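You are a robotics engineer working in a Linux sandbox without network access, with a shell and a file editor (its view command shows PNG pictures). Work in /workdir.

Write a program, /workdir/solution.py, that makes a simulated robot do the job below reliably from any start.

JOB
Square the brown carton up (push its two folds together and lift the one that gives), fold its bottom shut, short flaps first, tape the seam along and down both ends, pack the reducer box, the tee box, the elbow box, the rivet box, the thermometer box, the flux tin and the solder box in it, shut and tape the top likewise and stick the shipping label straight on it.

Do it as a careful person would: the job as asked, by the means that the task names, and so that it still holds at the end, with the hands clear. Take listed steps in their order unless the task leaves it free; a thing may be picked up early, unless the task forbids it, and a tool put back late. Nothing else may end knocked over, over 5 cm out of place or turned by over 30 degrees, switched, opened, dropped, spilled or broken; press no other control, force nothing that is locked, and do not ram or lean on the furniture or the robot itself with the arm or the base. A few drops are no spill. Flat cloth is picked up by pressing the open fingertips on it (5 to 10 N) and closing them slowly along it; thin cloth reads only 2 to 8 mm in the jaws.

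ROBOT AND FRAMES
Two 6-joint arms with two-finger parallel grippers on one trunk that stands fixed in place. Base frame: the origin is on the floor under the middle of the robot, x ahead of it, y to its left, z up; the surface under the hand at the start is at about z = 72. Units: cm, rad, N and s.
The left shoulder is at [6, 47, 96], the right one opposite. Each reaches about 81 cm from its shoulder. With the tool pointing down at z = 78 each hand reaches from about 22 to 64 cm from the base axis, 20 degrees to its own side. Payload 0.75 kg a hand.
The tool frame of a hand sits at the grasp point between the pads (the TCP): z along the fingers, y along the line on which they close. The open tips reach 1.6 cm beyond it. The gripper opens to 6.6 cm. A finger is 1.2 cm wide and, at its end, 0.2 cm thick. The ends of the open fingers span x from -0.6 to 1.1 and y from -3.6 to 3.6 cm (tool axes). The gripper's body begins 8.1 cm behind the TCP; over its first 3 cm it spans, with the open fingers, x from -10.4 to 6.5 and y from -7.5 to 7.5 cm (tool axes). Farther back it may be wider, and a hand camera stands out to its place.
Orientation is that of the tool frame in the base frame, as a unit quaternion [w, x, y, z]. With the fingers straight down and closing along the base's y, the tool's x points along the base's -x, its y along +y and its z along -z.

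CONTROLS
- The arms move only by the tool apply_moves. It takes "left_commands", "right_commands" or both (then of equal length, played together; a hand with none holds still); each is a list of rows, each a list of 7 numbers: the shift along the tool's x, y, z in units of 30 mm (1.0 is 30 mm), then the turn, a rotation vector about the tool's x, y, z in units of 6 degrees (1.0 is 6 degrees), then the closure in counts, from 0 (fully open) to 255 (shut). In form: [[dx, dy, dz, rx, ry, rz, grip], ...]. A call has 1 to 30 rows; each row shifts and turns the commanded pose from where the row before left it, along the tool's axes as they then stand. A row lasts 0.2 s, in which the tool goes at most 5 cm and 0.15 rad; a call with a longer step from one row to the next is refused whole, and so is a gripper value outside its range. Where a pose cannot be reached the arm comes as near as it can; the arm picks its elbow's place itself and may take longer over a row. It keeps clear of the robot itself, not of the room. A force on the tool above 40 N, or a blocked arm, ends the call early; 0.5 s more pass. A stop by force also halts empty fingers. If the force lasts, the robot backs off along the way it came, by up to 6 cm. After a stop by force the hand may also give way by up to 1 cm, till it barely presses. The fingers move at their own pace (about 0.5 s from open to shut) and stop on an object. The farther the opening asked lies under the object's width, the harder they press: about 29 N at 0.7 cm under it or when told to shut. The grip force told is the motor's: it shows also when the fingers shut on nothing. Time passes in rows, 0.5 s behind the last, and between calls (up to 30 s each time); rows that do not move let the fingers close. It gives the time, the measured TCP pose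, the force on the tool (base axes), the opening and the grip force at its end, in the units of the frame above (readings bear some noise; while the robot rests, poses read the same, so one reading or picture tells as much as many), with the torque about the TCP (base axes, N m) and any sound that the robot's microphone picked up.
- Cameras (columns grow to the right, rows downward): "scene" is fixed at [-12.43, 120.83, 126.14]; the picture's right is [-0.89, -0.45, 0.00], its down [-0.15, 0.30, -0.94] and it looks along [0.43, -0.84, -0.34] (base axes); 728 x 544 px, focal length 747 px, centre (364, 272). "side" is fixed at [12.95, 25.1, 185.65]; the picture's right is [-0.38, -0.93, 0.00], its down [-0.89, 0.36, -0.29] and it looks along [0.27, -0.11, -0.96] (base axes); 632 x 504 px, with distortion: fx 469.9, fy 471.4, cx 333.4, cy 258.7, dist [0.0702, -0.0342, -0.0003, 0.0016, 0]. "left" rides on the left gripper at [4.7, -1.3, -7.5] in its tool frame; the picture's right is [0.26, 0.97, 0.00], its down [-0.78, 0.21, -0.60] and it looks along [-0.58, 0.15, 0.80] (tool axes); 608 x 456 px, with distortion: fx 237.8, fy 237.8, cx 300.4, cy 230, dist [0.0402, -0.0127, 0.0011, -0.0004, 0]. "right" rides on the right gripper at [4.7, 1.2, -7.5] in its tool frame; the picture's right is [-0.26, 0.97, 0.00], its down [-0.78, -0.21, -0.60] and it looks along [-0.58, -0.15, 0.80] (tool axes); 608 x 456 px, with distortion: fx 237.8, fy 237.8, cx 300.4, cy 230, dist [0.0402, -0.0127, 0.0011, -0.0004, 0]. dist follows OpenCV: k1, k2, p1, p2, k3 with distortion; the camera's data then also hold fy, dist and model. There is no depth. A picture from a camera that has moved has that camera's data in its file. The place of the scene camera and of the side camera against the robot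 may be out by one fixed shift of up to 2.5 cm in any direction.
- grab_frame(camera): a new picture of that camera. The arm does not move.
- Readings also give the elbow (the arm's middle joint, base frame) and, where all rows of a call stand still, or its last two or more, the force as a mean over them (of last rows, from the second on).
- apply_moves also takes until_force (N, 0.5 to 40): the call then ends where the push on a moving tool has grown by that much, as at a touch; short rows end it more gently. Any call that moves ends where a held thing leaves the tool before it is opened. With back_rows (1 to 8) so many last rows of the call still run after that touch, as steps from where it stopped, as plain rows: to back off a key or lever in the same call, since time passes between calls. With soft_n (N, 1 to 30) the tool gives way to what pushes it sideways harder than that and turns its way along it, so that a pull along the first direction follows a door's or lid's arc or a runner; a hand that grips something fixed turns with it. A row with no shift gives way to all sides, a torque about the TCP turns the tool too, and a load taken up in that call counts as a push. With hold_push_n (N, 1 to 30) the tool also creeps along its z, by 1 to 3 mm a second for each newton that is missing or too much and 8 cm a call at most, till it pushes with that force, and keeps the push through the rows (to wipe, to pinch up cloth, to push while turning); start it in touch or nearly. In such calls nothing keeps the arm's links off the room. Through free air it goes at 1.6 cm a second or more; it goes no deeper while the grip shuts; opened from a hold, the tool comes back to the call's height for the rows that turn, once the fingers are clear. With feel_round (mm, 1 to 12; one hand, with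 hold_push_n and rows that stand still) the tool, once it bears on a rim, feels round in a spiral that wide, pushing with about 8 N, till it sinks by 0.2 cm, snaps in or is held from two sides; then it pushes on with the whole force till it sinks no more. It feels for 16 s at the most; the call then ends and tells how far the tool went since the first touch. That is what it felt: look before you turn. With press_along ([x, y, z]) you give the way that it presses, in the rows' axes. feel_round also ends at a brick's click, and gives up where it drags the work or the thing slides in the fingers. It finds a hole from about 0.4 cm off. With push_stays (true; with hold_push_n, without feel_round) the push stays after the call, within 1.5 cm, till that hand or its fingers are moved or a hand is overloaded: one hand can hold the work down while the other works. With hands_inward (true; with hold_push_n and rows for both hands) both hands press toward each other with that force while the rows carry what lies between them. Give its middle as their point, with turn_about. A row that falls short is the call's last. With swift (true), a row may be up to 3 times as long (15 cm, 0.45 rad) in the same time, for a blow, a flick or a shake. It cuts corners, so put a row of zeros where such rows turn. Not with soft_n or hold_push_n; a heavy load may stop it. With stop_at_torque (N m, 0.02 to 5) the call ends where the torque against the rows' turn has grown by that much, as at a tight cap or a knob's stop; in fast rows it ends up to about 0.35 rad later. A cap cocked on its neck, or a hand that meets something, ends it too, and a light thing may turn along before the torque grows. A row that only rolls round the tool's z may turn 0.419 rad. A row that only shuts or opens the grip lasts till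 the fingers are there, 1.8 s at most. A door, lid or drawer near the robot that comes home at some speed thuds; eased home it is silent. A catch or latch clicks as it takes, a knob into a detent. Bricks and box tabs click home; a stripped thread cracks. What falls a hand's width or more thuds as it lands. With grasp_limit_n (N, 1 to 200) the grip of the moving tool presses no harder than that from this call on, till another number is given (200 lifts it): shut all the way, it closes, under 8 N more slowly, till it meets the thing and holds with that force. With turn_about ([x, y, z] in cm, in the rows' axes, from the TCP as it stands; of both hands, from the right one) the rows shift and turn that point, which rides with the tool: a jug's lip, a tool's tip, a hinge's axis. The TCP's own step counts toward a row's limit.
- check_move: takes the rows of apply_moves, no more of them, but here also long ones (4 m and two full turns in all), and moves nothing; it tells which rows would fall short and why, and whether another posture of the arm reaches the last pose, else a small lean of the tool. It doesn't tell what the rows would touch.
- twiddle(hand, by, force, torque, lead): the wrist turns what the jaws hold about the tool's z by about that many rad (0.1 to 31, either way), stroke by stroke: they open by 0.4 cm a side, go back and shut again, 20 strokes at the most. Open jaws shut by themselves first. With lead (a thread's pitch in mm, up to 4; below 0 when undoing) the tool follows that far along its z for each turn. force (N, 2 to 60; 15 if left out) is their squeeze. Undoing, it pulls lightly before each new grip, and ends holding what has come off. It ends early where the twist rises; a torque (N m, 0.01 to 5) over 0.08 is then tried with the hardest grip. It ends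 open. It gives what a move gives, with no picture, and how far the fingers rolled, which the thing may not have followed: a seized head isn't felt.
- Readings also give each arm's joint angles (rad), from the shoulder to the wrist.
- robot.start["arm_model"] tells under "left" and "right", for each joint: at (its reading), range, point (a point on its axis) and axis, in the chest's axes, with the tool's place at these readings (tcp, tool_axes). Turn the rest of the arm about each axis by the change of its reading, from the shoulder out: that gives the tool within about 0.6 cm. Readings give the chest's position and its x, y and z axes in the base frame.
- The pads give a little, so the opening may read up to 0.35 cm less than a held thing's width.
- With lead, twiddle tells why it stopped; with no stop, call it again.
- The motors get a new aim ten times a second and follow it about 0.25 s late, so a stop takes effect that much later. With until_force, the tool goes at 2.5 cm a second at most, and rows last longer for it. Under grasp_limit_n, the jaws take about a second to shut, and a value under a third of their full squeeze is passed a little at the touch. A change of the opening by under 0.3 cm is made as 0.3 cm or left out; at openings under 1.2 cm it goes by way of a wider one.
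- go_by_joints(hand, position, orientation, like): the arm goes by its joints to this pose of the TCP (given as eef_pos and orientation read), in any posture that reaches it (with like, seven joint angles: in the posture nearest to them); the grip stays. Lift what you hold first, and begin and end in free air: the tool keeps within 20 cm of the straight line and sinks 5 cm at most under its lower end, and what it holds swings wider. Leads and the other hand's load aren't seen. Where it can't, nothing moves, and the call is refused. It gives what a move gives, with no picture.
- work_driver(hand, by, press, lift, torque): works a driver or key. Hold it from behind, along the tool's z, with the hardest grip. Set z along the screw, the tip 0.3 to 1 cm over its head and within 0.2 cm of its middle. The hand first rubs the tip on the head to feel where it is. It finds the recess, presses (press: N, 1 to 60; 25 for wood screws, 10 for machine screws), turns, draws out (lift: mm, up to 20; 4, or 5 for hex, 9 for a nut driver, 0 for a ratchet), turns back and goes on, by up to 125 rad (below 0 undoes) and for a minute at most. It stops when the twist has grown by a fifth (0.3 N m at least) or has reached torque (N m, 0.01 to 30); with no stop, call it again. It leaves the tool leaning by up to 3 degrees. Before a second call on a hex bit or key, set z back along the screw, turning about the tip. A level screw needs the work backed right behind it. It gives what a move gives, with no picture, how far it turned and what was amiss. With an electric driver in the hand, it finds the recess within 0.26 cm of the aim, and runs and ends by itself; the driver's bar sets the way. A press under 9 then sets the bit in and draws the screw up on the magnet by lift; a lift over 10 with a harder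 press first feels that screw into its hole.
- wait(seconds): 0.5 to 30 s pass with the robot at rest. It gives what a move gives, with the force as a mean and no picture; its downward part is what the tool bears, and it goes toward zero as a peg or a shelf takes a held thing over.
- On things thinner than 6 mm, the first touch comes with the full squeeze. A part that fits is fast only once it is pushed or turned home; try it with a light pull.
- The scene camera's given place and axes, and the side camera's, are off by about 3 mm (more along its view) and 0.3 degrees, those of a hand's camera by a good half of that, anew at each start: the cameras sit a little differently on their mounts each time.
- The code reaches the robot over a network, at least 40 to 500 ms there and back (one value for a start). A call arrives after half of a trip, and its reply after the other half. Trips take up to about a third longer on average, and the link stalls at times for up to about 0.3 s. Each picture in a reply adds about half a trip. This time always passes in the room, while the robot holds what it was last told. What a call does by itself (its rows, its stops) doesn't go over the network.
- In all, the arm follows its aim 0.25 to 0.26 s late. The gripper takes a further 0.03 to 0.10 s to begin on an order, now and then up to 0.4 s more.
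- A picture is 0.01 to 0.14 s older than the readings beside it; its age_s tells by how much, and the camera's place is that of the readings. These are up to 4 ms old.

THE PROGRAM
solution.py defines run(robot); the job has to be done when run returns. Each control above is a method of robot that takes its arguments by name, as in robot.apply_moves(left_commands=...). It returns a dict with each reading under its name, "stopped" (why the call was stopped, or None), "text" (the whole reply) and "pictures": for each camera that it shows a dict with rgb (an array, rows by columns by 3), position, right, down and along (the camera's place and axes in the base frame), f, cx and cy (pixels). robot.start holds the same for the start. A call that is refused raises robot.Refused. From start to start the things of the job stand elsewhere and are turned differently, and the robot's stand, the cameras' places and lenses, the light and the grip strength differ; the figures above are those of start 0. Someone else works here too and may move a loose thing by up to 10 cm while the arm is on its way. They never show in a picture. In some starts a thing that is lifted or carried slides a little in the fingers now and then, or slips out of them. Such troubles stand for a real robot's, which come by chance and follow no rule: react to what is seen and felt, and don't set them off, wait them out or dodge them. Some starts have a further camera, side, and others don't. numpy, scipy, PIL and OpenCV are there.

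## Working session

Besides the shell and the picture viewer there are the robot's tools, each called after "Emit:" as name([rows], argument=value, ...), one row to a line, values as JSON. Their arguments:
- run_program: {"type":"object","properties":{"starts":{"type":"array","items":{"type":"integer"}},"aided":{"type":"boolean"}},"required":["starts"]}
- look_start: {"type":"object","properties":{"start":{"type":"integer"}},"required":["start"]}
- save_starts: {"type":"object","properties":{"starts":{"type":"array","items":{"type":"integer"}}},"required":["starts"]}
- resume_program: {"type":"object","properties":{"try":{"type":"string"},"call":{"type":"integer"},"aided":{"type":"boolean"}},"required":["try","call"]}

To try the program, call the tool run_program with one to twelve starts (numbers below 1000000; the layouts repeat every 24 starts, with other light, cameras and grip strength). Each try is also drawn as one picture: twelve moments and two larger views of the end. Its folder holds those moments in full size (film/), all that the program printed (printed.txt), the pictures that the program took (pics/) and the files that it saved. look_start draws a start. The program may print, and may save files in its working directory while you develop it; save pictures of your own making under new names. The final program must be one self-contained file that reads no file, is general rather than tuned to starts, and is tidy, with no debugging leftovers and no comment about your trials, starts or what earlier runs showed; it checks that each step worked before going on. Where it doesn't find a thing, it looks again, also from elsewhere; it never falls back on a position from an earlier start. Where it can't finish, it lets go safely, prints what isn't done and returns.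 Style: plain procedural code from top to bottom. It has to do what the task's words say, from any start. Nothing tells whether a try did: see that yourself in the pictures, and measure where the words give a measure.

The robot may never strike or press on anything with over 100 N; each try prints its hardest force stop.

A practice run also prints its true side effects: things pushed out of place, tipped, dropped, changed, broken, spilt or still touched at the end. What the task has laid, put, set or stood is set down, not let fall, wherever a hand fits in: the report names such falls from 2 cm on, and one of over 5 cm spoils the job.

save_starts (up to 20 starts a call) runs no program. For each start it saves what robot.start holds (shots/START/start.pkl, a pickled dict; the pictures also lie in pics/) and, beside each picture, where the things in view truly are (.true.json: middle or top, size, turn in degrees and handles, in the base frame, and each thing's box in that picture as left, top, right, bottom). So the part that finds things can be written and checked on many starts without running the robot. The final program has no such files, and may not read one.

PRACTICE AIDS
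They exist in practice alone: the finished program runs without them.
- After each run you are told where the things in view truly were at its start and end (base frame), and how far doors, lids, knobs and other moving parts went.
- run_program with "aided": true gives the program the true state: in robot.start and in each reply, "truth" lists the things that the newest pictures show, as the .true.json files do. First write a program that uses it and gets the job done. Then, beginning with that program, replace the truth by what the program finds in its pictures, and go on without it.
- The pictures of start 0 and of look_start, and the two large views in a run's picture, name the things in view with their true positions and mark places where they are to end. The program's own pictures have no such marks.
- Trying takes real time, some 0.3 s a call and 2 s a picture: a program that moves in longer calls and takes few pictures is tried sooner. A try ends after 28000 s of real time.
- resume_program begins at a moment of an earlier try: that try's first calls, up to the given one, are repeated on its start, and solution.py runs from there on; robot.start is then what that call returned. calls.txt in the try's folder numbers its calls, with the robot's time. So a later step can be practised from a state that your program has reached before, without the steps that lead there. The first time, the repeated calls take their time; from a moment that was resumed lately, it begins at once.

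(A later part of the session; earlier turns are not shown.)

```bash
cd /workdir; awk '/CHECKPOINT 6/,/CHECKPOINT 8/' runs/079_start31/log.txt | grep -v "stand_back\|park" | cut -c1-220 | head -60;  for s in 40 27; do awk '/CHECKPOINT 6/,/CHECKPOINT 8/' runs/079_start$s/log.txt | grep  "tipped\|SEEN\|1506" | cut -c1-220; done
```

```text
CHECKPOINT 6 tip the carton onto its side call 239 cpu 49
[243 428] push_round:1458 l p[22.9 17.5 94.8] d[-0.3 -0.6 0.3] a1 F[0 -1 1] o6.57
[244 430] push_round:1458 l p[22.9 17.8 94.6] d[-0.3 -0.3 0.1] a1 F[1 -4 0] o0.00
[245 434] push_round:1458 r p[45.5 -8.2 94.9] d[0.6 0.4 -0.2] a1 F[-2 -1 2] o6.57
[246 436] push_round:1458 r p[45.3 -8.1 94.8] d[0.4 0.5 -0.4] a1 F[-8 -4 -2] o0.00
[247] SEEN push_round:1459 [34.3 5.4 151.2] [90 90 90 90] 0.47 moved [-0.5 0.3 -0.4] err [0.1 -0.3 0.2] z 85.6 back b=90 front b=90 left b=90 left wall=88 right b=90
[248 438] push_round:1460 l p[23 18.1 88.4] d[-0.3 -0.2 -0.1] a1 F[-1 -1 3] o0.00 r p[44.2 -8 89.1] d[0.3 0.1 -0.1] a1 F[1 -0 2] o0.00
[249 442] push_round:1461 l p[40.7 19.1 88.3] d[-0.1 0.2 -0.2] a0 F[-4 1 2] o0.00 r p[27.7 -7.9 89 ] d[0 -0.1 -0.1] a0 F[-2 -5 -0] o0.00
[250 443] push_round:1462 l p[40.5 21.5 94.2] d[-0.3 0.1 -0.4] a1 F[-0 0 -3] o0.00 r p[27.6 -10.3 94.9] d[0 0 -0.3] a0 F[0 0 -4] o0.00
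[251] SEEN push_round:1464 [36.6 4.9 99 ] [90 90 90 90] 0.63 moved [1.9 -0.2 9 ] err [0 -0.2 0 ] z 85.6 back b=90 front b=90 left b=90 left wall=88 right b=90
slant left (54, 45) 0.45
[252 448] carry_round:1502 l p[29.2 21.3 91.9] d[0.1 -0.1 0 ] a0 F[1 -0 2] o3.80
slant right (54, 45) 0.45
[253 450] carry_round:1502 r p[34.8 -13.1 98 ] d[0.2 0.1 0.1] a0 F[1 1 2] o0.00
[254 451] carry_round:1502 r p[34.7 -13.4 92.1] d[0 -0.2 0.2] a0 F[0 1 3] o3.80
[255] SEEN carry_round:1503 [36.6 4.8 99.4] [90 90 90 90] 0.65 moved [0 -0.1 0.4] err [0 -0.3 0.4] z 85.6 left b=90 left wall=88 right b=90
[256 452] carry_round:1504 l p[29.4 19.5 85.1] d[0.1 -0.3 0.2] a0 F[-1 3 3] o3.80 r p[34.6 -11.8 84.9] d[0.1 -0 0 ] a0 F[-4 -2 4] o3.80
[257 454] carry_round:1505 l p[29.4 17.5 84.9] d[-0.2 -0.3 0 ] a1 F[-5 15 6] o3.77 r p[33.8 -9.4 85 ] d[-0.4 0.4 0.2] a1 F[-1 -13 6] o3.83
[258 460] carry_round:1506 l p[42.2 15.7 86 ] d[-0.2 -0.3 0.4] a1 F[-6 14 4] o3.81 r p[42.4 -11.5 86.2] d[0.1 0.5 0.6] a2 F[-8 -16 6] o3.74
[259 462] carry_round:1508 l p[41.9 18.8 84.8] d[-0.5 0.3 -0.7] a2 F[6 -2 -4] o3.80 r p[42.1 -14.5 84.9] d[-0.2 -0.1 -0.7] a1 F[7 2 -4] o3.80
[260 463] carry_round:1509 l p[42.2 21.1 93.9] d[-0.1 0.1 -0.7] a1 F[-0 0 -3] o3.80 r p[42.5 -17 93.8] d[0.2 0 -0.7] a1 F[0 1 -4] o3.80
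tipped? [0.65, 0.73]
[261] SEEN has_tipped:1519 [38.5 2.8 89.6] [90 90 90 90] 0.65 moved [0 0 0] err [-4.1 0.5 -1.4] z 80.8 left b=90 left wall=88 right b=90
TROUBLE tip the carton onto its side the carton does not tip over
[263] truth (array([42.6, 2.3, 80.8]), 91.0) left b=90 left wall=88 right b=90
tipped? [0.65, 0.74]
[272] SEEN has_tipped:1519 [38.5 2.8 89.4] [90 90 90 90] 0.65 moved [0 0 0] err [-4.2 0.5 -1.6] z 80.8 left wall=88
slant left (54, 45) 0.45
[273 484] carry_round:1502 l p[34.1 20.5 91.9] d[0.2 0.1 0 ] a1 F[0 -1 1] o3.80
[274 485] carry_round:1502 l p[34.1 20.3 92.1] d[0.2 -0 0.2] a1 F[1 -2 -0] o3.80
slant right (54, 45) 0.45
[275 488] carry_round:1502 r p[33.7 -14.6 91.8] d[0.1 -0 -0.1] a0 F[1 1 4] o3.80
[276 489] carry_round:1502 r p[33.7 -14.6 92 ] d[0.1 0.1 0.1] a0 F[0 1 -1] o3.80
[277] SEEN carry_round:1503 [38.5 2.8 89.4] [90 90 90 90] 0.65 moved [0 0 0] err [-4.1 0.5 -1.6] z 80.8 left wall=88 right b=90
[278 490] carry_round:1504 l p[33.8 19.1 84.6] d[-0.1 0.2 -0.3] a0 F[-2 1 4] o3.80 r p[33.2 -13.2 84.9] d[-0.3 -0 0 ] a1 F[-2 -3 1] o3.80
[279 492] carry_round:1505 l p[32.9 16 84.8] d[-0.9 -0.8 -0.1] a2 F[-2 9 1] o3.80 r p[32.8 -10.5 84.9] d[-0.8 0.7 0 ] a1 F[-3 -9 3] o3.80
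[280 498] carry_round:1506 l p[41.8 14.6 86.5] d[-0.5 -1.4 0.9] a2 F[-7 10 10] o3.67 r p[41.9 -10.9 86.3] d[-0.5 1.1 0.7] a2 F[-9 -13 10] o3.69
[281 499] carry_round:1508 l p[42 18.5 85.2] d[-0.4 0 -0.4] a1 F[5 -2 -3] o3.80 r p[42 -14.8 84.6] d[-0.3 -0.3 -0.9] a2 F[7 2 -5] o3.80
[282 500] carry_round:1509 l p[42.1 21 94 ] d[-0.2 -0 -0.6] a1 F[0 0 -4] o3.80 r p[42 -17.5 93.6] d[-0.3 -0.5 -0.9] a2 F[-1 -0 -3] o3.80
tipped? [0.41, 0.45]
[283] SEEN has_tipped:1519 [37.2 2.1 91.7] [90 90 90 90] 0.41 moved [0 0 0] err [-0.5 0.2 0.7] z 77.2 left t=6 left wall=88 right t=3
TROUBLE tip the carton onto its side the carton does not tip over
[285] truth (array([37.8, 1.9, 77.2]), 91.0) left t=6 left wall=88 right t=3
tipped? [0.42, 0.46]
[294] SEEN has_tipped:1519 [37.2 2 91.8] [90 90 90 90] 0.42 moved [0 0 0]
slant left (54, 45) 0.45
[295 522] carry_round:1502 l p[32 19.5 91.9] d[0.2 0.1 -0 ] a0 F[0 -1 1] o3.80
[296 523] carry_round:1502 l p[31.9 19.5 91.9] d[0.1 0.1 -0 ] a0 F[1 1 -1] o3.80
slant right (54, 45) 0.45
[297 526] carry_round:1502 r p[33 -15.6 91.8] d[0.1 0 -0.1] a0 F[1 0 4] o3.80
[298 527] carry_round:1502 r p[33 -15.6 91.8] d[0.1 0 -0.1] a0 F[1 2 -2] o3.80
[299] SEEN carry_round:1503 [37.3 2.1 91.8] [90 90 90 90] 0.40 moved [0.1 0.1 0 ] err [-0.5 0.3 0.8] z 77.2 left t=6 left wall=88 right b=90 right t=3
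[300 529] carry_round:1504 l p[31.6 18.1 84.7] d[-0.4 0.1 -0.2] a0 F[-2 2 2] o3.80 r p[32.7 -14.1 84.7] d[-0.3 -0.1 -0.2] a0 F[-3 -3 4] o3.80
[301 531] carry_round:1505 l p[31.5 15.5 84.9] d[-0.5 -0.5 -0 ] a2 F[-4 12 4] o3.75 r p[32.2 -11.3 84.8] d[-0.7 0.7 -0.1] a2 F[-3 -11 6] o3.77
[302 536] carry_round:1506 l p[42.7 15.3 86.4] d[0.4 -0.7 0.8] a2 F[-5 11 7] o3.86 r p[42.3 -11.5 85.8] d[0 0.5 0.2] a2 F[-6 -14 3] o3.81
[303 538] carry_round:1508 l p[42.3 18.6 85 ] d[0 0.1 -0.6] a1 F[5 -3 -3] o3.80 r p[42 -14.6 84.8] d[-0.3 -0.1 -0.8] a1 F[7 3 -5] o3.80
[304 539] carry_round:1509 l p[42.6 21 94 ] d[0.3 -0 -0.6] a1 F[1 0 -3] o3.80 r p[42 -17 93.8] d[-0.3 -0 -0.7] a1 F[3 2 -4] o3.80
tipped? [0.56, 0.75]
[305] SEEN has_tipped:1519 [39.5 2.5 90.6] [90 90 90 90] 0.56 moved [0 0 0] err [5.2 -0.1 0.6] z 80.85 left t=6 left wall=88 right t=3
TROUBLE tip the carton onto its side the carton does not tip over
[204] SEEN push_round:1459 [39.3 1.6 148.2] [90 90 90 90] 0.60 moved [0.1 -0.1 0 ] err [-0.2 -0.1 -0.8] z 85.6 back b=90 front b=90 left b=90 left wall=88 right b=90
[208] SEEN push_round:1464 [39.4 1.5 93 ] [90 90 90 90] 0.68 moved [0.2 -0.2 3 ] err [-0.1 -0.2 0 ] z 85.6 back b=90 front b=90 left b=90 left wall=88 right b=90
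[212] SEEN carry_round:1503 [39.4 1.5 93 ] [90 90 90 90] 0.68 moved [0 0 0] err [-0.1 -0.2 0 ] z 85.6 front b=90 left b=90 left wall=88 right b=90
[215 389] carry_round:1506 l p[42 15.7 85.7] d[-0.3 -0.3 0.2] a1 F[-7 16 4] o3.81 r p[42.3 -11.6 86.1] d[-0 0.4 0.5] a2 F[-8 -16 6] o3.71
tipped? [0.63, 0.98]
[218] SEEN has_tipped:1519 [42.1 1.9 91.3] [0 0 0 0] 0.98 moved [0 0 0] err [-0.3 0.1 -0.7] z 80.8 left b=90 left wall=88 right b=90
[221] SEEN carry_round:1503 [42.1 1.9 91.3] [0 0 0 0] 1.00 moved [0 0 0] err [-0.3 0.1 -0.7] z 80.8 left b=90 left wall=88 right b=90
[224 409] carry_round:1506 l p[37.5 18.8 80.7] d[0.2 -0.2 0.5] a2 F[-7 15 10] o3.65 r p[37.1 -8.6 80.6] d[-0.3 0.4 0.4] a1 F[-8 -19 4] o3.81
tipped? [0.46, 0.55]
[227] SEEN has_tipped:1519 [36.7 4.8 90.4] [0 0 0 0] 0.55 moved [0 0 0] err [-0.1 0 1.4] z 77.2 left b=90 left wall=88
[195] SEEN push_round:1459 [38.7 -0.2 150.4] [90 90 90 90] 0.54 moved [0.6 -0.3 0 ] err [0.4 -0 0.4] z 85.6 back b=90 front b=90 left b=90 left wall=88 right b=90
[199] SEEN push_round:1464 [37.6 0.4 93 ] [90 90 90 90] 0.51 moved [-0.5 0.2 3 ] err [0.2 0.1 0 ] z 85.6 back b=90 front b=90 left b=90 left wall=88 right b=90
[203] SEEN carry_round:1503 [37.6 0.3 92.6] [90 90 90 90] 0.52 moved [0 -0.2 -0.4] err [0.2 -0 -0.4] z 85.6 left b=90 left wall=88 right b=90
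[206 381] carry_round:1506 l p[42.6 15.8 85.9] d[0.2 -0.2 0.3] a1 F[-7 17 4] o3.85 r p[42.3 -11.4 86.2] d[-0 0.6 0.7] a2 F[-7 -15 8] o3.74
tipped? [0.46, 0.79]
[209] SEEN has_tipped:1519 [42.3 2.3 88.1] [0 0 0 0] 0.79 moved [0 0 0] err [-0 0.5 0.1] z 80.8 left b=90 left wall=88 right b=90
[212] SEEN carry_round:1503 [42.2 2.3 88.1] [0 0 0 0] 0.79 moved [-0.1 0 0 ] err [-0.1 0.5 0.1] z 80.8 left b=90 left wall=88 right b=90
CLEAR carry_round:1506 right tape gun 0.2
[215 403] carry_round:1506 l p[37.4 18.5 80.3] d[0.1 -0.5 0.2] a1 F[-6 14 6] o3.78 r p[37.4 -8.8 80.4] d[0 0.2 0.1] a1 F[-6 -16 2] o3.82
tipped? [0.49, 0.66]
[218] SEEN has_tipped:1519 [36.8 5 88.3] [0 0 0 0] 0.66 moved [0 0 0] err [0.1 0.3 0.3] z 77.2 left b=90 left wall=88
```

View /tmp/m.png

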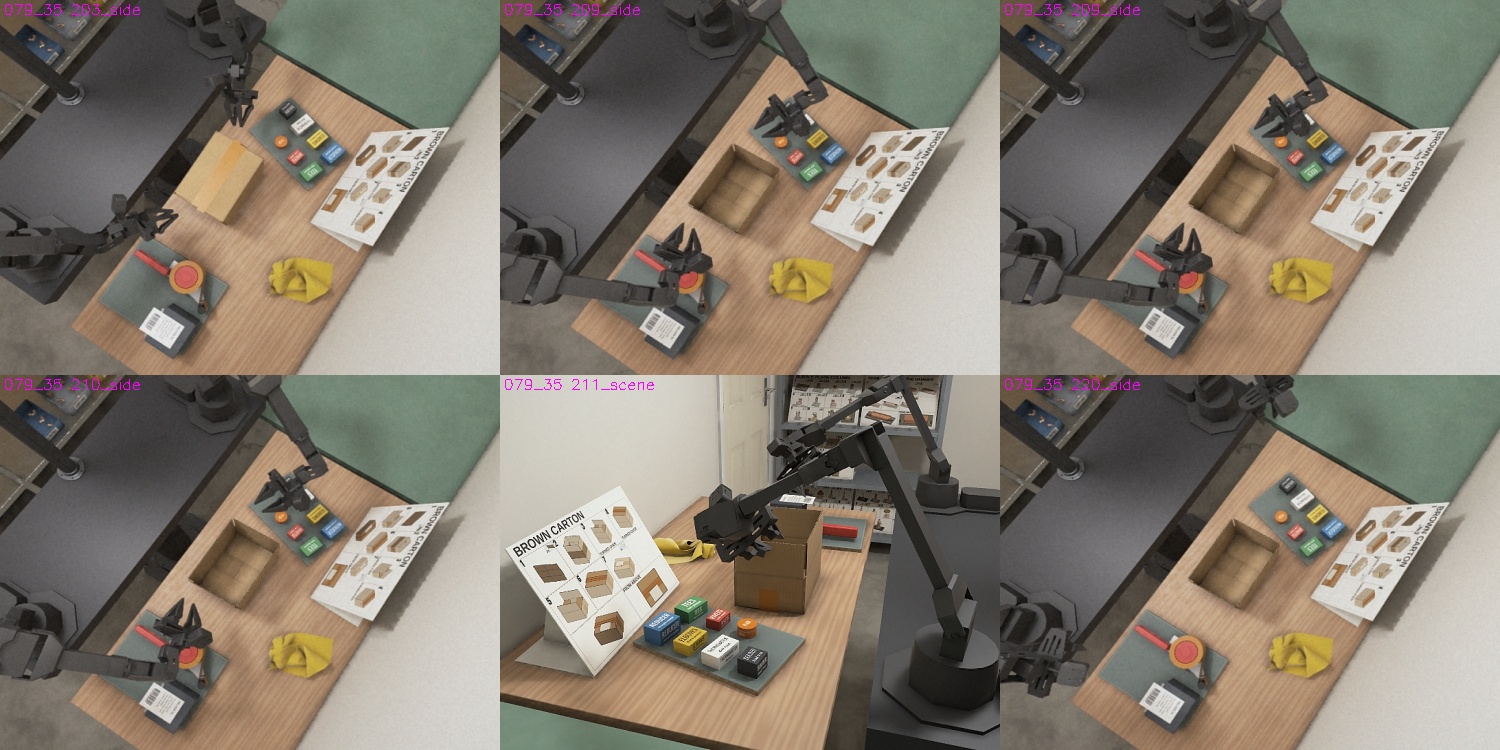

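```bash
cd /workdir; cat dev/src/55_things.py; cat dev/v.py
```

```text
# ---------------------------------------------------------------- finding the things

# The carton is 24 x 17 inside. Its pose is that of its middle, with the azimuth of its seam toward the left end.
HALF_LENGTH, HALF_WIDTH, HALF_HEIGHT, FLAP, CARD = 12.0, 8.5, 5.05, 8.5, 0.35
# A stance: the turn about the seam, the length below the walls, the middle's z and the angle at the left fold.
Stance = namedtuple("Stance", "tilt skirt height fold", defaults=(90,))
LYING = Stance(-90, FLAP, TABLE + HALF_WIDTH + CARD)
BOTTOM_UP = Stance(0, FLAP, TABLE + FLAP + HALF_HEIGHT)
HALF_TURNED = Stance(-90, CARD, TABLE + HALF_WIDTH + CARD)
UPRIGHT = Stance(0, CARD, TABLE + CARD + HALF_HEIGHT)
FLAP_SIDES = ((X, HALF_LENGTH, HALF_WIDTH, CARD), (-X, HALF_LENGTH, HALF_WIDTH, CARD),
              (-Y, HALF_WIDTH, HALF_LENGTH, 0), (Y, HALF_WIDTH, HALF_LENGTH, 0))  # left, right, back, front


def carton_faces(stance, angles):
    """The four walls, then the four upper flaps folded in by these angles."""
    walls, flaps = [], []
    for (out, far, half, lower), angle in zip(FLAP_SIDES, angles):
        along = np.cross(Z, out)
        walls.append((out * (far + CARD) - along * (half + 0.2) + (HALF_HEIGHT - lower) * Z,
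                      2 * (half + 0.2) * along, (lower - 2 * HALF_HEIGHT - stance.skirt) * Z))
        hinge = out * far + (HALF_HEIGHT - lower) * Z + 0.25 * (out * cos(angle) + Z * sin(angle))
        flaps.append((hinge - along * (half - 0.1), 2 * (half - 0.1) * along, FLAP * (Z * cos(angle) - out * sin(angle))))
    shear = np.column_stack([X, Y, sin(stance.fold) * Z - cos(stance.fold) * X])
    axes, middle = shear @ turn(X, stance.tilt), (TABLE + CARD) * Z + shear[:, 2] * (stance.height - TABLE - CARD)
    return [(axes @ o + middle, axes @ u, axes @ v) for o, u, v in walls + flaps]


def carton_parts(stance, angles, choices, eye):
    """The edges in sight of the walls, and of each flap at each of the angles that it may have."""
    faces = carton_faces(stance, angles)
    walls = [edge for o, u, v in faces[:4] for edge in (line(o, o + v), line(o + v, o + u + v))]
    parts = [[card_edges(np.vstack(walls), faces, eye)]]
    for i, choice in enumerate(choices):
        parts.append([])
        for angle in choice:
            o, u, v = carton_faces(stance, [angle] * 4)[4 + i]
            edges = [line(o, o + v), line(o + u, o + u + v), line(o + v, o + u + v)]
            hinge = [line(faces[i][0], faces[i][0] + faces[i][1])]
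            broad = abs(unit(np.cross(u, v)) @ unit(o + u / 2 - eye)) > 0.15
            covered = i < 2 and min(angles[2:]) > 80
            edges = hinge if covered else edges + hinge * int(angle > 22 and broad)
            parts[-1].append(card_edges(np.vstack(edges), faces[:4 + i] + faces[5 + i:] + [(o, u, v)], eye))
    return parts


def cut_edge_angle(views, stance, pose, side, least, most):
    """A flap's angle, from where the zigzag of its cut edge shows."""
    def zigzag(angle):
        o, u, v = carton_faces(stance, [angle] * 4)[4 + side]
        points = placed(line(o + v, o + u + v, 0.5)[:, :3], pose)
        return sum(np.percentile(np.nan_to_num(sample(view.grain, project(view, points))), 35) for view in views)
    return max(np.arange(least, most + 1, 2.0), key=zigzag)


def fit_carton(views, stance, pose, flaps, reach=3.0):
    """The carton's pose, its flaps' angles and the share of its edges seen.

    Each flap is given by its angle, or by the least and the greatest that it may have.
    """
    for view in views:
        view.background = S.background
    choices = [np.arange(f[0], f[1] + 1, 4.0) if np.ndim(f) else [f] for f in flaps]
    angles = [np.mean(f) for f in flaps]
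    for reach, swing, step in ((reach, 3 * reach, 0.4 + reach / 30), (1, 3, 0.25), (0.3, 1.2, 0.1)):
        pose, chosen, share = search(views, lambda eye: carton_parts(stance, angles, choices, eye), pose, reach, swing, step)
        angles = [choice[k] for choice, k in zip(choices, chosen[1:])]
        if step < 0.5:
            choices = [a + span(4, 2) if len(choice) > 1 else choice for a, choice in zip(angles, choices)]
    angles[2:] = [cut_edge_angle(views, stance, pose, side, *flaps[side]) if np.ndim(flaps[side]) else flaps[side] for side in (2, 3)]
    return pose, angles, share


# Colours as light, warmth and green, measured from those of the table or of the boards.
FROM_WOOD = [("blue", -0.1, -0.87, 0.1), ("green", -0.15, -0.42, 0.28), ("yellow", -0.03, 0.4, 0.23),
             ("red", -0.05, 0.15, -0.2), ("red", -0.45, 0.55, -0.45), ("white", 0.33, -0.38, 0.02),
             ("orange", -0.15, 0.5, 0.02), ("brown", 0, 0, 0.02), ("brown", -0.45, 0.05, 0.02)]
FROM_BOARD = [("black", -0.05, 0.02, -0.06), ("black", -0.35, 0.02, -0.06), ("black", -0.8, 0, -0.05),
              ("board", 0.05, 0, 0), ("board", -0.25, 0, 0.01)]
ITEMS = {"reducer box": ("blue", 7.2, 4.6, 4.0), "tee box": ("green", 7.0, 4.4, 3.2),
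         "elbow box": ("yellow", 6.6, 4.2, 2.8), "rivet box": ("red", 5.2, 3.6, 2.6),
         "thermometer box": ("white", 7.4, 4.4, 3.0), "flux tin": ("orange", 4.4, 4.4, 2.8),
         "solder box": ("black", 4.8, 4.4, 3.6)}


def coloured(view, colour):
    """1 where the picture has this colour or one of these, and NaN where the robot is in the way."""
    known = [(name, ground[view.camera] + values) for ground, colours in ((S.wood, FROM_WOOD), (S.board, FROM_BOARD))
             for name, *values in colours]
    if view.nearest is None:
        image = np.dstack([view.light, view.warmth, view.green])
        view.nearest = np.argmin([(((image - np.float32(values)) * np.float32([1, 1, 3])) ** 2).sum(2) for _, values in known], 0)
    return np.where(robot_in(view), np.float32("nan"), np.float32([name in colour for name, _ in known])[view.nearest])


def without_print(view, image):
    """The image of a colour with its gaps of the width of letters filled."""
    width = int(1.1 * view.picture["f"] / (view.t[2] - TABLE)) // 2 * 2 + 1
    white = cv2.dilate(coloured(view, "white"), np.ones((3, 3))) > 0
    return np.where(white & np.isfinite(image), cv2.morphologyEx(np.nan_to_num(image), cv2.MORPH_CLOSE, np.ones((width, width))), image)


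def patches_of(colour, views, height):
    """A map of how much each place looks like the top of a small thing of this colour and height."""
    images = {id(view): without_print(view, coloured(view, colour)) for view in views}
    top, foot = (from_above(views, lambda view: images[id(view)], BOARD + up) for up in (height - 0.2, 0.3))
    large = cv2.morphologyEx(np.nan_to_num(top, nan=1), cv2.MORPH_OPEN, cv2.getStructuringElement(cv2.MORPH_ELLIPSE, (21, 21)))
    return np.nan_to_num(top - large) * (0.55 + 0.45 * np.nan_to_num(foot, nan=1))


def near(place, reach):
    return np.linalg.norm(MAP[..., :2] - place[:2], axis=-1) < reach


def is_round(name, size):
    return name == "flux tin" and size[0] == size[1]


def item_edges(name, size, level, eye):
    length, width, height = size
    if is_round(name, size):
        return ring((0, 0, level + height), width / 2, 0.3)
    faces = block_faces((-length / 2, -width / 2, level), (length / 2, width / 2, level + height))
    return in_sight(rims(faces, 0.4), faces, eye)


def find_item(name, size, views, place, reach):
    """The pose of an item within reach of a place, and how surely it is there (1 is sure)."""
    length, width, height = size
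    likeness = patches_of(ITEMS[name][0], views, height)
    if name == "flux tin":  # its lid shines as pale as the table
        likeness = np.maximum(likeness, 0.7 * patches_of(("orange", "brown"), views, height))
    swing, quarters = (0, [0]) if is_round(name, size) else (45 if length - width < 1 else 15, [0, 90])
    allowed, fits = near(place, reach), [(place, 0)]
    for _ in range(3):
        rough, score = find_rectangle(likeness, (length, width), range(0, 180, 6), allowed, 1.2)
        if score < 0.1 or fits[-1][1] > 1.1:
            break
        allowed = allowed & ~near(rough, 4)
        for quarter in quarters:
            pose, share = locate(views, partial(item_edges, name, size, level_at(rough)), rough + (0, 0, quarter), 1.2, swing)
            fits.append((pose, 2 * np.sqrt(score * max(share, 0))))
            note("   found", name, size, pose, round(score, 2), round(share, 2))  #D
    return max(fits, key=lambda fit: fit[1])


# The gun's own axes run along its handle to the roller, toward its roll, and along the roller.
ROLLER, ROLL, HANDLE = vec(14.2, -5.1, 0), vec(3.8, 0.9, 0), vec(-9.15, -1.8, 0)
GUN_LIES = BOARD + 2.9


def gun_edges(eye):
    handle = [line(vec(-15, side, GUN_LIES + 1.5), vec(-4, side, GUN_LIES + 1.5), 0.5) for side in (-2.9, -0.7)]
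    return np.vstack([ring(ROLL + (GUN_LIES + 2.6) * Z, radius, 0.5) for radius in (5.35, 3.3)] + handle)


def find_gun(views, place, reach):
    """The pose of the tape gun lying on its side within reach of a place, or None."""
    red = from_above(views, partial(coloured, colour="red"), GUN_LIES + 1)
    pose, score = find_rectangle(red, (12, 2.6), range(-60, 75, 4), near(place[:2] + HANDLE[:2], reach), 1.2)
    if score < 0.4:
        return None
    pose[:2] = placed(-HANDLE, pose)[:2]
    pose, share = locate(views, gun_edges, pose, 2.1, 8)
    note("   found gun", pose, round(score, 2), round(share, 2))  #D
    return pose if share > 0.3 else None


LABEL_SIZE, LABEL_LIES = vec(11.4, 7.6), BOARD + 7.5


def find_label(views, place, reach, height):
    """The pose of the label at this height within reach of a place, or None."""
    white = from_above(views, partial(coloured, colour="white"), height)
    pose, score = find_rectangle(white, LABEL_SIZE, place[2] + span(48, 4), near(place, reach), 1.0)
    if score < 0.3:
        return None
    edges = rims(block_faces((*-LABEL_SIZE / 2, height - 1), (*LABEL_SIZE / 2, height))[:1], 0.5)
    pose, share = locate(views, lambda eye: edges, pose, 1.2, 6)
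    note("   found label", pose, round(score, 2), round(share, 2))  #D
    return pose if share > 0.3 else None

# v.py cols width run start n1 n2 ... (n or n:x,y,w): montage of the program's own pictures
import sys,glob,cv2,numpy as np
cols,w=int(sys.argv[1]),int(sys.argv[2]); out=[]; a=sys.argv[3:]; D=None
for t in a:
    if '_' in t and ':' not in t: r,s=t.split('_'); D=f'/workdir/runs/{r}_start{s}'; continue
    n,*c=t.split(':')
    f=(sorted(glob.glob(f'{D}/film/*'))[int(n[1:])] if n[0]=='f' else min(glob.glob(f'{D}/v/*.png'),key=lambda f:abs(int(f.split('/')[-1].split('_')[0])-int(n)))); im=cv2.imread(f)
    if c: x,y,k=map(int,c[0].split(',')); im=im[y:y+k*3//4,x:x+k]
    if f.endswith(('left.png','right.png')): im=im[::-1,::-1]
    im=cv2.resize(im,(w,w*3//4),interpolation=cv2.INTER_CUBIC if w>im.shape[1] else cv2.INTER_AREA); cv2.putText(im,D.split('/')[-1].replace('start','')+' '+f.split('/')[-1][:-4],(3,14),0,0.5,(255,0,255),1); out.append(im)
while len(out)%cols: out.append(out[0]*0)
cv2.imwrite('/tmp/m.png',np.vstack([np.hstack(out[i:i+cols]) for i in range(0,len(out),cols)]))
```

```bash
cd /workdir/dev; cat env.py fitbench.py; cat src/60_table.py
```

```text
# offline environment: all source parts + helpers
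import glob,pickle,time,sys
for _f in sorted(glob.glob('/workdir/dev/src/*.py')): exec(compile(open(_f).read(),_f,'exec'))
np.set_printoptions(precision=2,suppress=True,linewidth=170)
def note(*a): print(*a)
def noerr(): S.errors={c:np.zeros(12 if c in HANDS else 6) for c in('left','right','side','scene')}
def mont(ims,cols,w=None,path='/tmp/m.png'):
    w=w or ims[0].shape[1]; h=int(w*ims[0].shape[0]/ims[0].shape[1])
    W=np.zeros((h*((len(ims)+cols-1)//cols),w*cols,3),np.uint8)
    for i,im in enumerate(ims):
        if im.ndim==2: im=np.dstack([im]*3)
        W[(i//cols)*h:(i//cols+1)*h,(i%cols)*w:(i%cols+1)*w]=cv2.resize(im,(w,h),interpolation=cv2.INTER_AREA if w<im.shape[1] else cv2.INTER_CUBIC)
    cv2.imwrite(path,W[...,::-1])
def dots(view,P,col=(255,0,255),im=None,s=1):
    if im is None: im=cv2.resize(view.picture['rgb'],None,fx=s,fy=s,interpolation=cv2.INTER_CUBIC)
    for u in (project(view,np.asarray(P))+0.5)*s-0.5: cv2.circle(im,tuple(np.int32(u*16)),14,col,-1,cv2.LINE_AA,4)
    return im
def survey_views(s):
    L=pickle.load(open(f'/workdir/runs/064_start{s}/survey.pkl','rb')); T={}; V=[]
    r0=pickle.load(open(f'/workdir/shots/{s}/start.pkl','rb'))
    for c,p,r in L:
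        T.update({t['name']:t for t in r['truth']}); rep={}
        if c in HANDS:
            Rc,tc=view_from(c,r0['pictures'][c],r0).told; R=np.column_stack([p['right'],p['down'],p['along']])@Rc.T
            rep={c+'_joint angles':np.insert(postures(c,p['position']-R@tc,R)[0],2,0)}
        V.append(view_from(c,p,rep))
    return V,T
import json
def loadpic(f):
    c=json.load(open(f[:-3]+'json')); c['rgb']=cv2.imread(f)[...,::-1].copy(); return c
def cropat(v,im,P,w=120,h=100,s=1):
    u=(project(v,np.asarray(P,float))*s).astype(int); im=cv2.copyMakeBorder(im,h*s,h*s,w*s,w*s,0); u=np.clip(u,0,np.array(im.shape[1::-1])-[2*w*s,2*h*s]); return im[u[1]:u[1]+2*h*s,u[0]:u[0]+2*w*s].copy()
def carton_dots(v,stance,pose,angles,s=2):
    F=carton_faces(stance,angles); eye=(v.t-vec(*pose[:2],0))@turn(Z,pose[2]); return dots(v,edges_at(in_sight(rims(F),F,eye),pose)[0],s=s)
def load_view(f,state=True):
    """f: .../v/NNN_cam.pkl ; sets S from the file"""
    K=pickle.load(open(f,'rb'))
    if state:
        vars(S).update(K['S']); S.stance=S.stance and Stance(*S.stance)
    cam=f[:-4].split('_')[-1]; K['pic']['rgb']=cv2.imread(f[:-3]+'png')[...,::-1].copy()
    return view_from(cam,K['pic'],K['S']['reply']),K['T'],K['who']
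def load_survey(d):
    """state after the survey, with the newer fields; returns its views and the truth"""
    K=pickle.load(open(glob.glob(d+'/ck/01_*')[0],'rb')); vars(S).update(K['S']); S.stance=None
    fs=[f for f in sorted(glob.glob(d+'/v/*.pkl')) if pickle.load(open(f,'rb'))['who'].startswith('survey')]
    V=[load_view(f,False)[0] for f in fs]; th=[S.things[k] for k in FLAT_THINGS]; S.board={}
    for c in {v.camera for v in V}: S.board[c]=table_colours([v for v in V if v.camera==c],th)[1]
    S.sizes={**{k:v[1:] for k,v in ITEMS.items()},**{k:v+(0,) for k,v in FLAT_THINGS.items()}}
    return V,K['T']
def background_of(B):
    v=B[-1]; return fine_slopes(v)*(1-silhouette(v,placed(CORNERS*vec(22,15,1)+(TABLE+1)*Z,S.things['carton'])))
S.background=0
# fitbench.py mode : wide carton fits on saved pictures, from disturbed poses
import sys,os,re
os.environ['OMP_NUM_THREADS']='1'
exec(open('/workdir/dev/env.py').read())
cv2.setNumThreads(1)
def note(*a): pass
mode=sys.argv[1]; part=int(sys.argv[2]) if len(sys.argv)>2 else None
cases=[]
for d in sorted(glob.glob('/workdir/runs/07[0-9]_start*')+glob.glob('/workdir/runs/08*_start*')):
    if not glob.glob(d+'/ck/01_*') or not os.path.exists(d+'/log.txt'): continue
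    for l in open(d+'/log.txt'):
        m=re.match(r'\[(\d+)\] SEEN (\S+) \[(.*?)\] \[(.*?)\] (\S+) moved \[.*?\] err \[(.*?)\]',l)
        if m and 'has_tipped' not in m[2] and os.path.exists(f'{d}/v/{int(m[1]):03d}_side.pkl'):
            p,a,e=[np.array(m[k].split(),float) for k in (3,4,6)]
            if norm(e[:2])>1.5 and not d.endswith('078_start16'): continue
            if norm(e[:2])>1.5 and int(m[1]) not in (346,): continue
            cases.append((d,int(m[1]),m[2],p-e,list(a)))
cases=[c for i,c in enumerate(cases) if i%3==0 or (c[0].endswith('078_start16') and c[1] in (343,346))]
if part is not None: cases=cases[part::2]
old_edge=edge_image; last=None
for i,(d,n,who,true,angles) in enumerate(cases):
    rng=np.random.default_rng(n)
    if d!=last:
        V,_=load_survey(d); B=[v for v in V if v.camera=='side']; last=d
        flat=S.things['carton']
        for b in B: b.R,b.t=camera_pose(b,S.errors['side'])
        if mode!='old': bg=background_of(B) if 'background_of' in globals() else None
    v,T,_=load_view(f'{d}/v/{n:03d}_side.pkl')
    if mode!='old': S.background=bg
    start=true+np.r_[rng.uniform(-7,7,2),rng.uniform(-12,12)]
    t=time.time(); pose,ang,share=fit_carton([v],S.stance,start,angles,11); t=time.time()-t
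    err=pose-true
    far=[fit_carton([v],S.stance,true+vec(dx,dy,0),angles,3)[2] for dx,dy in ((-7,0),(7,0),(0,7),(0,-7))]
    print(d[-11:],n,who.split(':')[0],'err',err,'share %.2f false %.2f t %.1f'%(share,max(far),t),'BAD'*(norm(err[:2])>1.5),flush=True)

# ---------------------------------------------------------------- what stands where

DISC = ((5.35, 2.2), (4.2, 4.2), (2.2, 5.35))
GUN_PARTS = [(ROLL - vec(a, b, 2.9), ROLL + vec(a, b, 2.7)) for a, b in DISC] + [
    (HANDLE - vec(6.15, 1.1, 1.7), HANDLE + vec(6.15, 1.1, 1.7)), (vec(10, -6.3, -2.9), vec(15.4, -2.5, 2.7))]
LOOKOUTS = [((38, -14, 106), (42, -14), 0), ((28, -32, 102), (44, -18), 20), ((48, -22, 99), (43, -8), 60),
            ((33, -16, 97), (45, -30), -55), ((50, -38, 104), (43, -20), -90), ((42, -44, 100), (46, -40), 10)]


def parts_of(name):
    """The blocks, in its own axes, that stand for a thing on the table."""
    if name == "tape gun":
        return [(low + GUN_LIES * Z, high + GUN_LIES * Z) for low, high in GUN_PARTS]
    if name == "label feeder":
        return [((-1.8, -6, TABLE), (8.6, 6, LABEL_LIES)), ((-5.7, -3.8, LABEL_LIES - 0.2), (0, 3.8, LABEL_LIES))]
    length, width, height = S.sizes[name]
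    return [((-length / 2, -width / 2, TABLE), (length / 2, width / 2, BOARD + height))]


def blocks_of(names):
    return [(vec(*S.things[name][:2], 0), turn(Z, S.things[name][2]), low, high)
            for name in names if name in S.things for low, high in parts_of(name)]


def level_at(place):
    """The height of the board or table at a place."""
    return BOARD if gaps(vec(*place[:2], TABLE + 0.5), blocks_of(["order board", "tape board"])) < 0 else TABLE


def carton_blocks(pose, flaps):
    blocks = []
    for o, u, v in carton_faces(S.stance, flaps):
        axes = turn(Z, pose[2]) @ np.column_stack([unit(u), unit(v), unit(np.cross(u, v))])
        blocks.append((placed(o, pose), axes, (0, 0, -0.2), (norm(u), norm(v), 0.2)))
    return blocks


def surroundings(without=()):
    """Blocks for the table, the robot, what stands at the back of the table, and the loose things."""
    fixed = [((0, -90, 0), (99, 90, TABLE)), ((-40, -65, 0), (17, 65, 83)), ((S.back, -25, 0), (99, 10, 77)),
             ((S.back + 4, -8, 0), (99, 75, 85)), ((S.back + 9, -8, 0), (99, 75, 98))]
    return [(0 * Z, np.eye(3), *block) for block in fixed] + blocks_of(set(S.things) - set(without))


def obstacles():
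    return surroundings() + (carton_blocks(S.carton, S.flaps) if S.stance else [])


def lookout(hand, place, target, swing):
    """A pose from which a hand's camera sees a place on the table; all three are given for the right hand."""
    mirror = vec(1, MIRROR[hand], 1)
    p = mirror * place
    return Aim(p, frame(mirror * vec(*target, TABLE) - p - 7.5 * Z, heading(90 + swing * MIRROR[hand])) @ turn(Y, 12))


def park(hand):
    """Takes a hand up and aside, out of the way and out of the overview."""
    travel(hand, Aim(vec(30, -42 * MIRROR[hand], 103), leaning(20 * MIRROR[hand], 10)))


def overview():
    return [look(S.overview)]


def survey():
    """Looks at the table from several places, which calibrates arms and cameras, and finds the things."""
    hand_views, views = [], []
    for place, target, swing in LOOKOUTS:
        goals = {hand: postures(hand, *lookout(hand, place, target, swing)[:2])[0] for hand in HANDS}
        play({hand: [Row(q, OPEN, np.zeros(6)) for q in joint_rows(hand, S.arm[hand].q, goals[hand])] for hand in HANDS})
        hand_views += [look(hand) for hand in HANDS]
        views = views or overview()
    views += overview()
    S.things = calibrate(views[1:], hand_views)
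    views[0].R, views[0].t = views[1].R, views[1].t
    flat = placed(CORNERS * vec(22, 15, 1) + BOARD * Z, S.things["carton"])
    S.background = fine_slopes(views[1]) * (1 - silhouette(views[1], flat))
    for hand in HANDS:
        S.arm[hand].q = true_joints(hand)
    board = S.things["tape board"]
    gun = find_gun(views, board, 22)
    label = find_label(views, vec(*board[:2], board[2] + 90), 20, LABEL_LIES)
    check(gun is not None and label is not None, "the tape gun or the label is not to be seen")
    S.things.update({"tape gun": gun, "label feeder": label})
    for name in ITEMS:
        pose, certainty = find_item(name, S.sizes[name], views + hand_views[-4::2], S.things["order board"], 19)
        if certainty > 0.62:
            S.things[name], S.back = pose, max(S.back, pose[0] + 5)
    compare_things()  #D


def see_flat_things():
    """Finds the flat carton and the boards anew."""
    views = overview()
    things = np.array(list(find_flat_things(views).values()))
    for window in (8, 5, 4):
        misfit = match_outlines(views[0], things, window)
        things = least_squares(lambda x: misfit(None, x.reshape(3, 3)), things.ravel(), things.ravel(),
                               np.tile([3, 3, 5], 3), window / 4).reshape(3, 3)
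    S.things["carton"] = things[0]
    compare_things()  #D


def see_tube():
    """Finds the lying carton however far it has sprung back, and tells whether it stands square."""
    flat = S.things.pop("carton", None)
    pose = S.carton if flat is None else vec(*placed((-5, 0, 0), flat)[:2], flat[2] + 180)
    views = overview()
    fits = {fold: fit_carton(views, LYING._replace(fold=fold), pose, [55 * (fold > 80), 0, 0, 0], 15 if S.failures else 9)
            for fold in (2, 18, 32, 88)}
    fold = max(fits, key=lambda fold: fits[fold][2])
    note("   TUBE", fold, fits[fold][0], [round(fit[2], 2) for fit in fits.values()], true_carton(), truth_line())  #D
    S.carton, S.flaps, _ = fits[fold]
    S.stance = LYING if fold > 80 else None
    if not S.stance:
        S.things["carton"] = vec(*placed((-8.5, 0, 0), S.carton)[:2], S.carton[2] - 180)
        S.sizes["carton"] = *FLAT_THINGS["carton"], 17 * sin(fold - 2)
    return fold > 80


def see_carton(*flaps):
    """Finds the carton anew; each flap is given by its angle or by the range in which it may be."""
    flaps = flaps or S.flaps
    S.view = look(S.overview)
    pose, angles, share = fit_carton([S.view], S.stance, S.carton, flaps)
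    if share < 0.55 or norm((pose - S.carton) * vec(1, 1, 0.3)) > 2.6:
        wide = fit_carton([S.view], S.stance, S.carton, flaps, 11)
        pose, angles, share = wide if wide[2] > share + 0.03 else (pose, angles, share)
    compare_carton(pose, angles, share)  #D
    check(share > 0.25, "the carton is not where it should be")
    S.carton, S.flaps = pose, angles


def confirm_carton(allowed=3):
    """Looks whether the carton still stands where the hands are about to take it."""
    before = S.carton
    see_carton()
    check(norm((S.carton - before) * vec(1, 1, 0.2)) < allowed, "the carton has moved")


def footprint_gap(pose, length, width):
    """The distance from the boards of a rectangle on the table."""
    outline = block_points((-length / 2, -width / 2, TABLE + 0.5), (length / 2, width / 2, TABLE + 0.6))
    return gaps(placed(outline, pose), blocks_of(["order board", "tape board"])).min()


def free_spot(x, y, azimuth):
    """The place nearest to x, y at which the carton stands well clear of the boards."""
    def cost(pose):
        return norm((pose - (x, y, azimuth)) * vec(1.5, 1, 0)) + 4 * max(0, 2.5 - footprint_gap(pose, 25, 18))
    return min(grid(x + span(2, 1), y + span(10, 0.5), [azimuth]), key=cost)
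```

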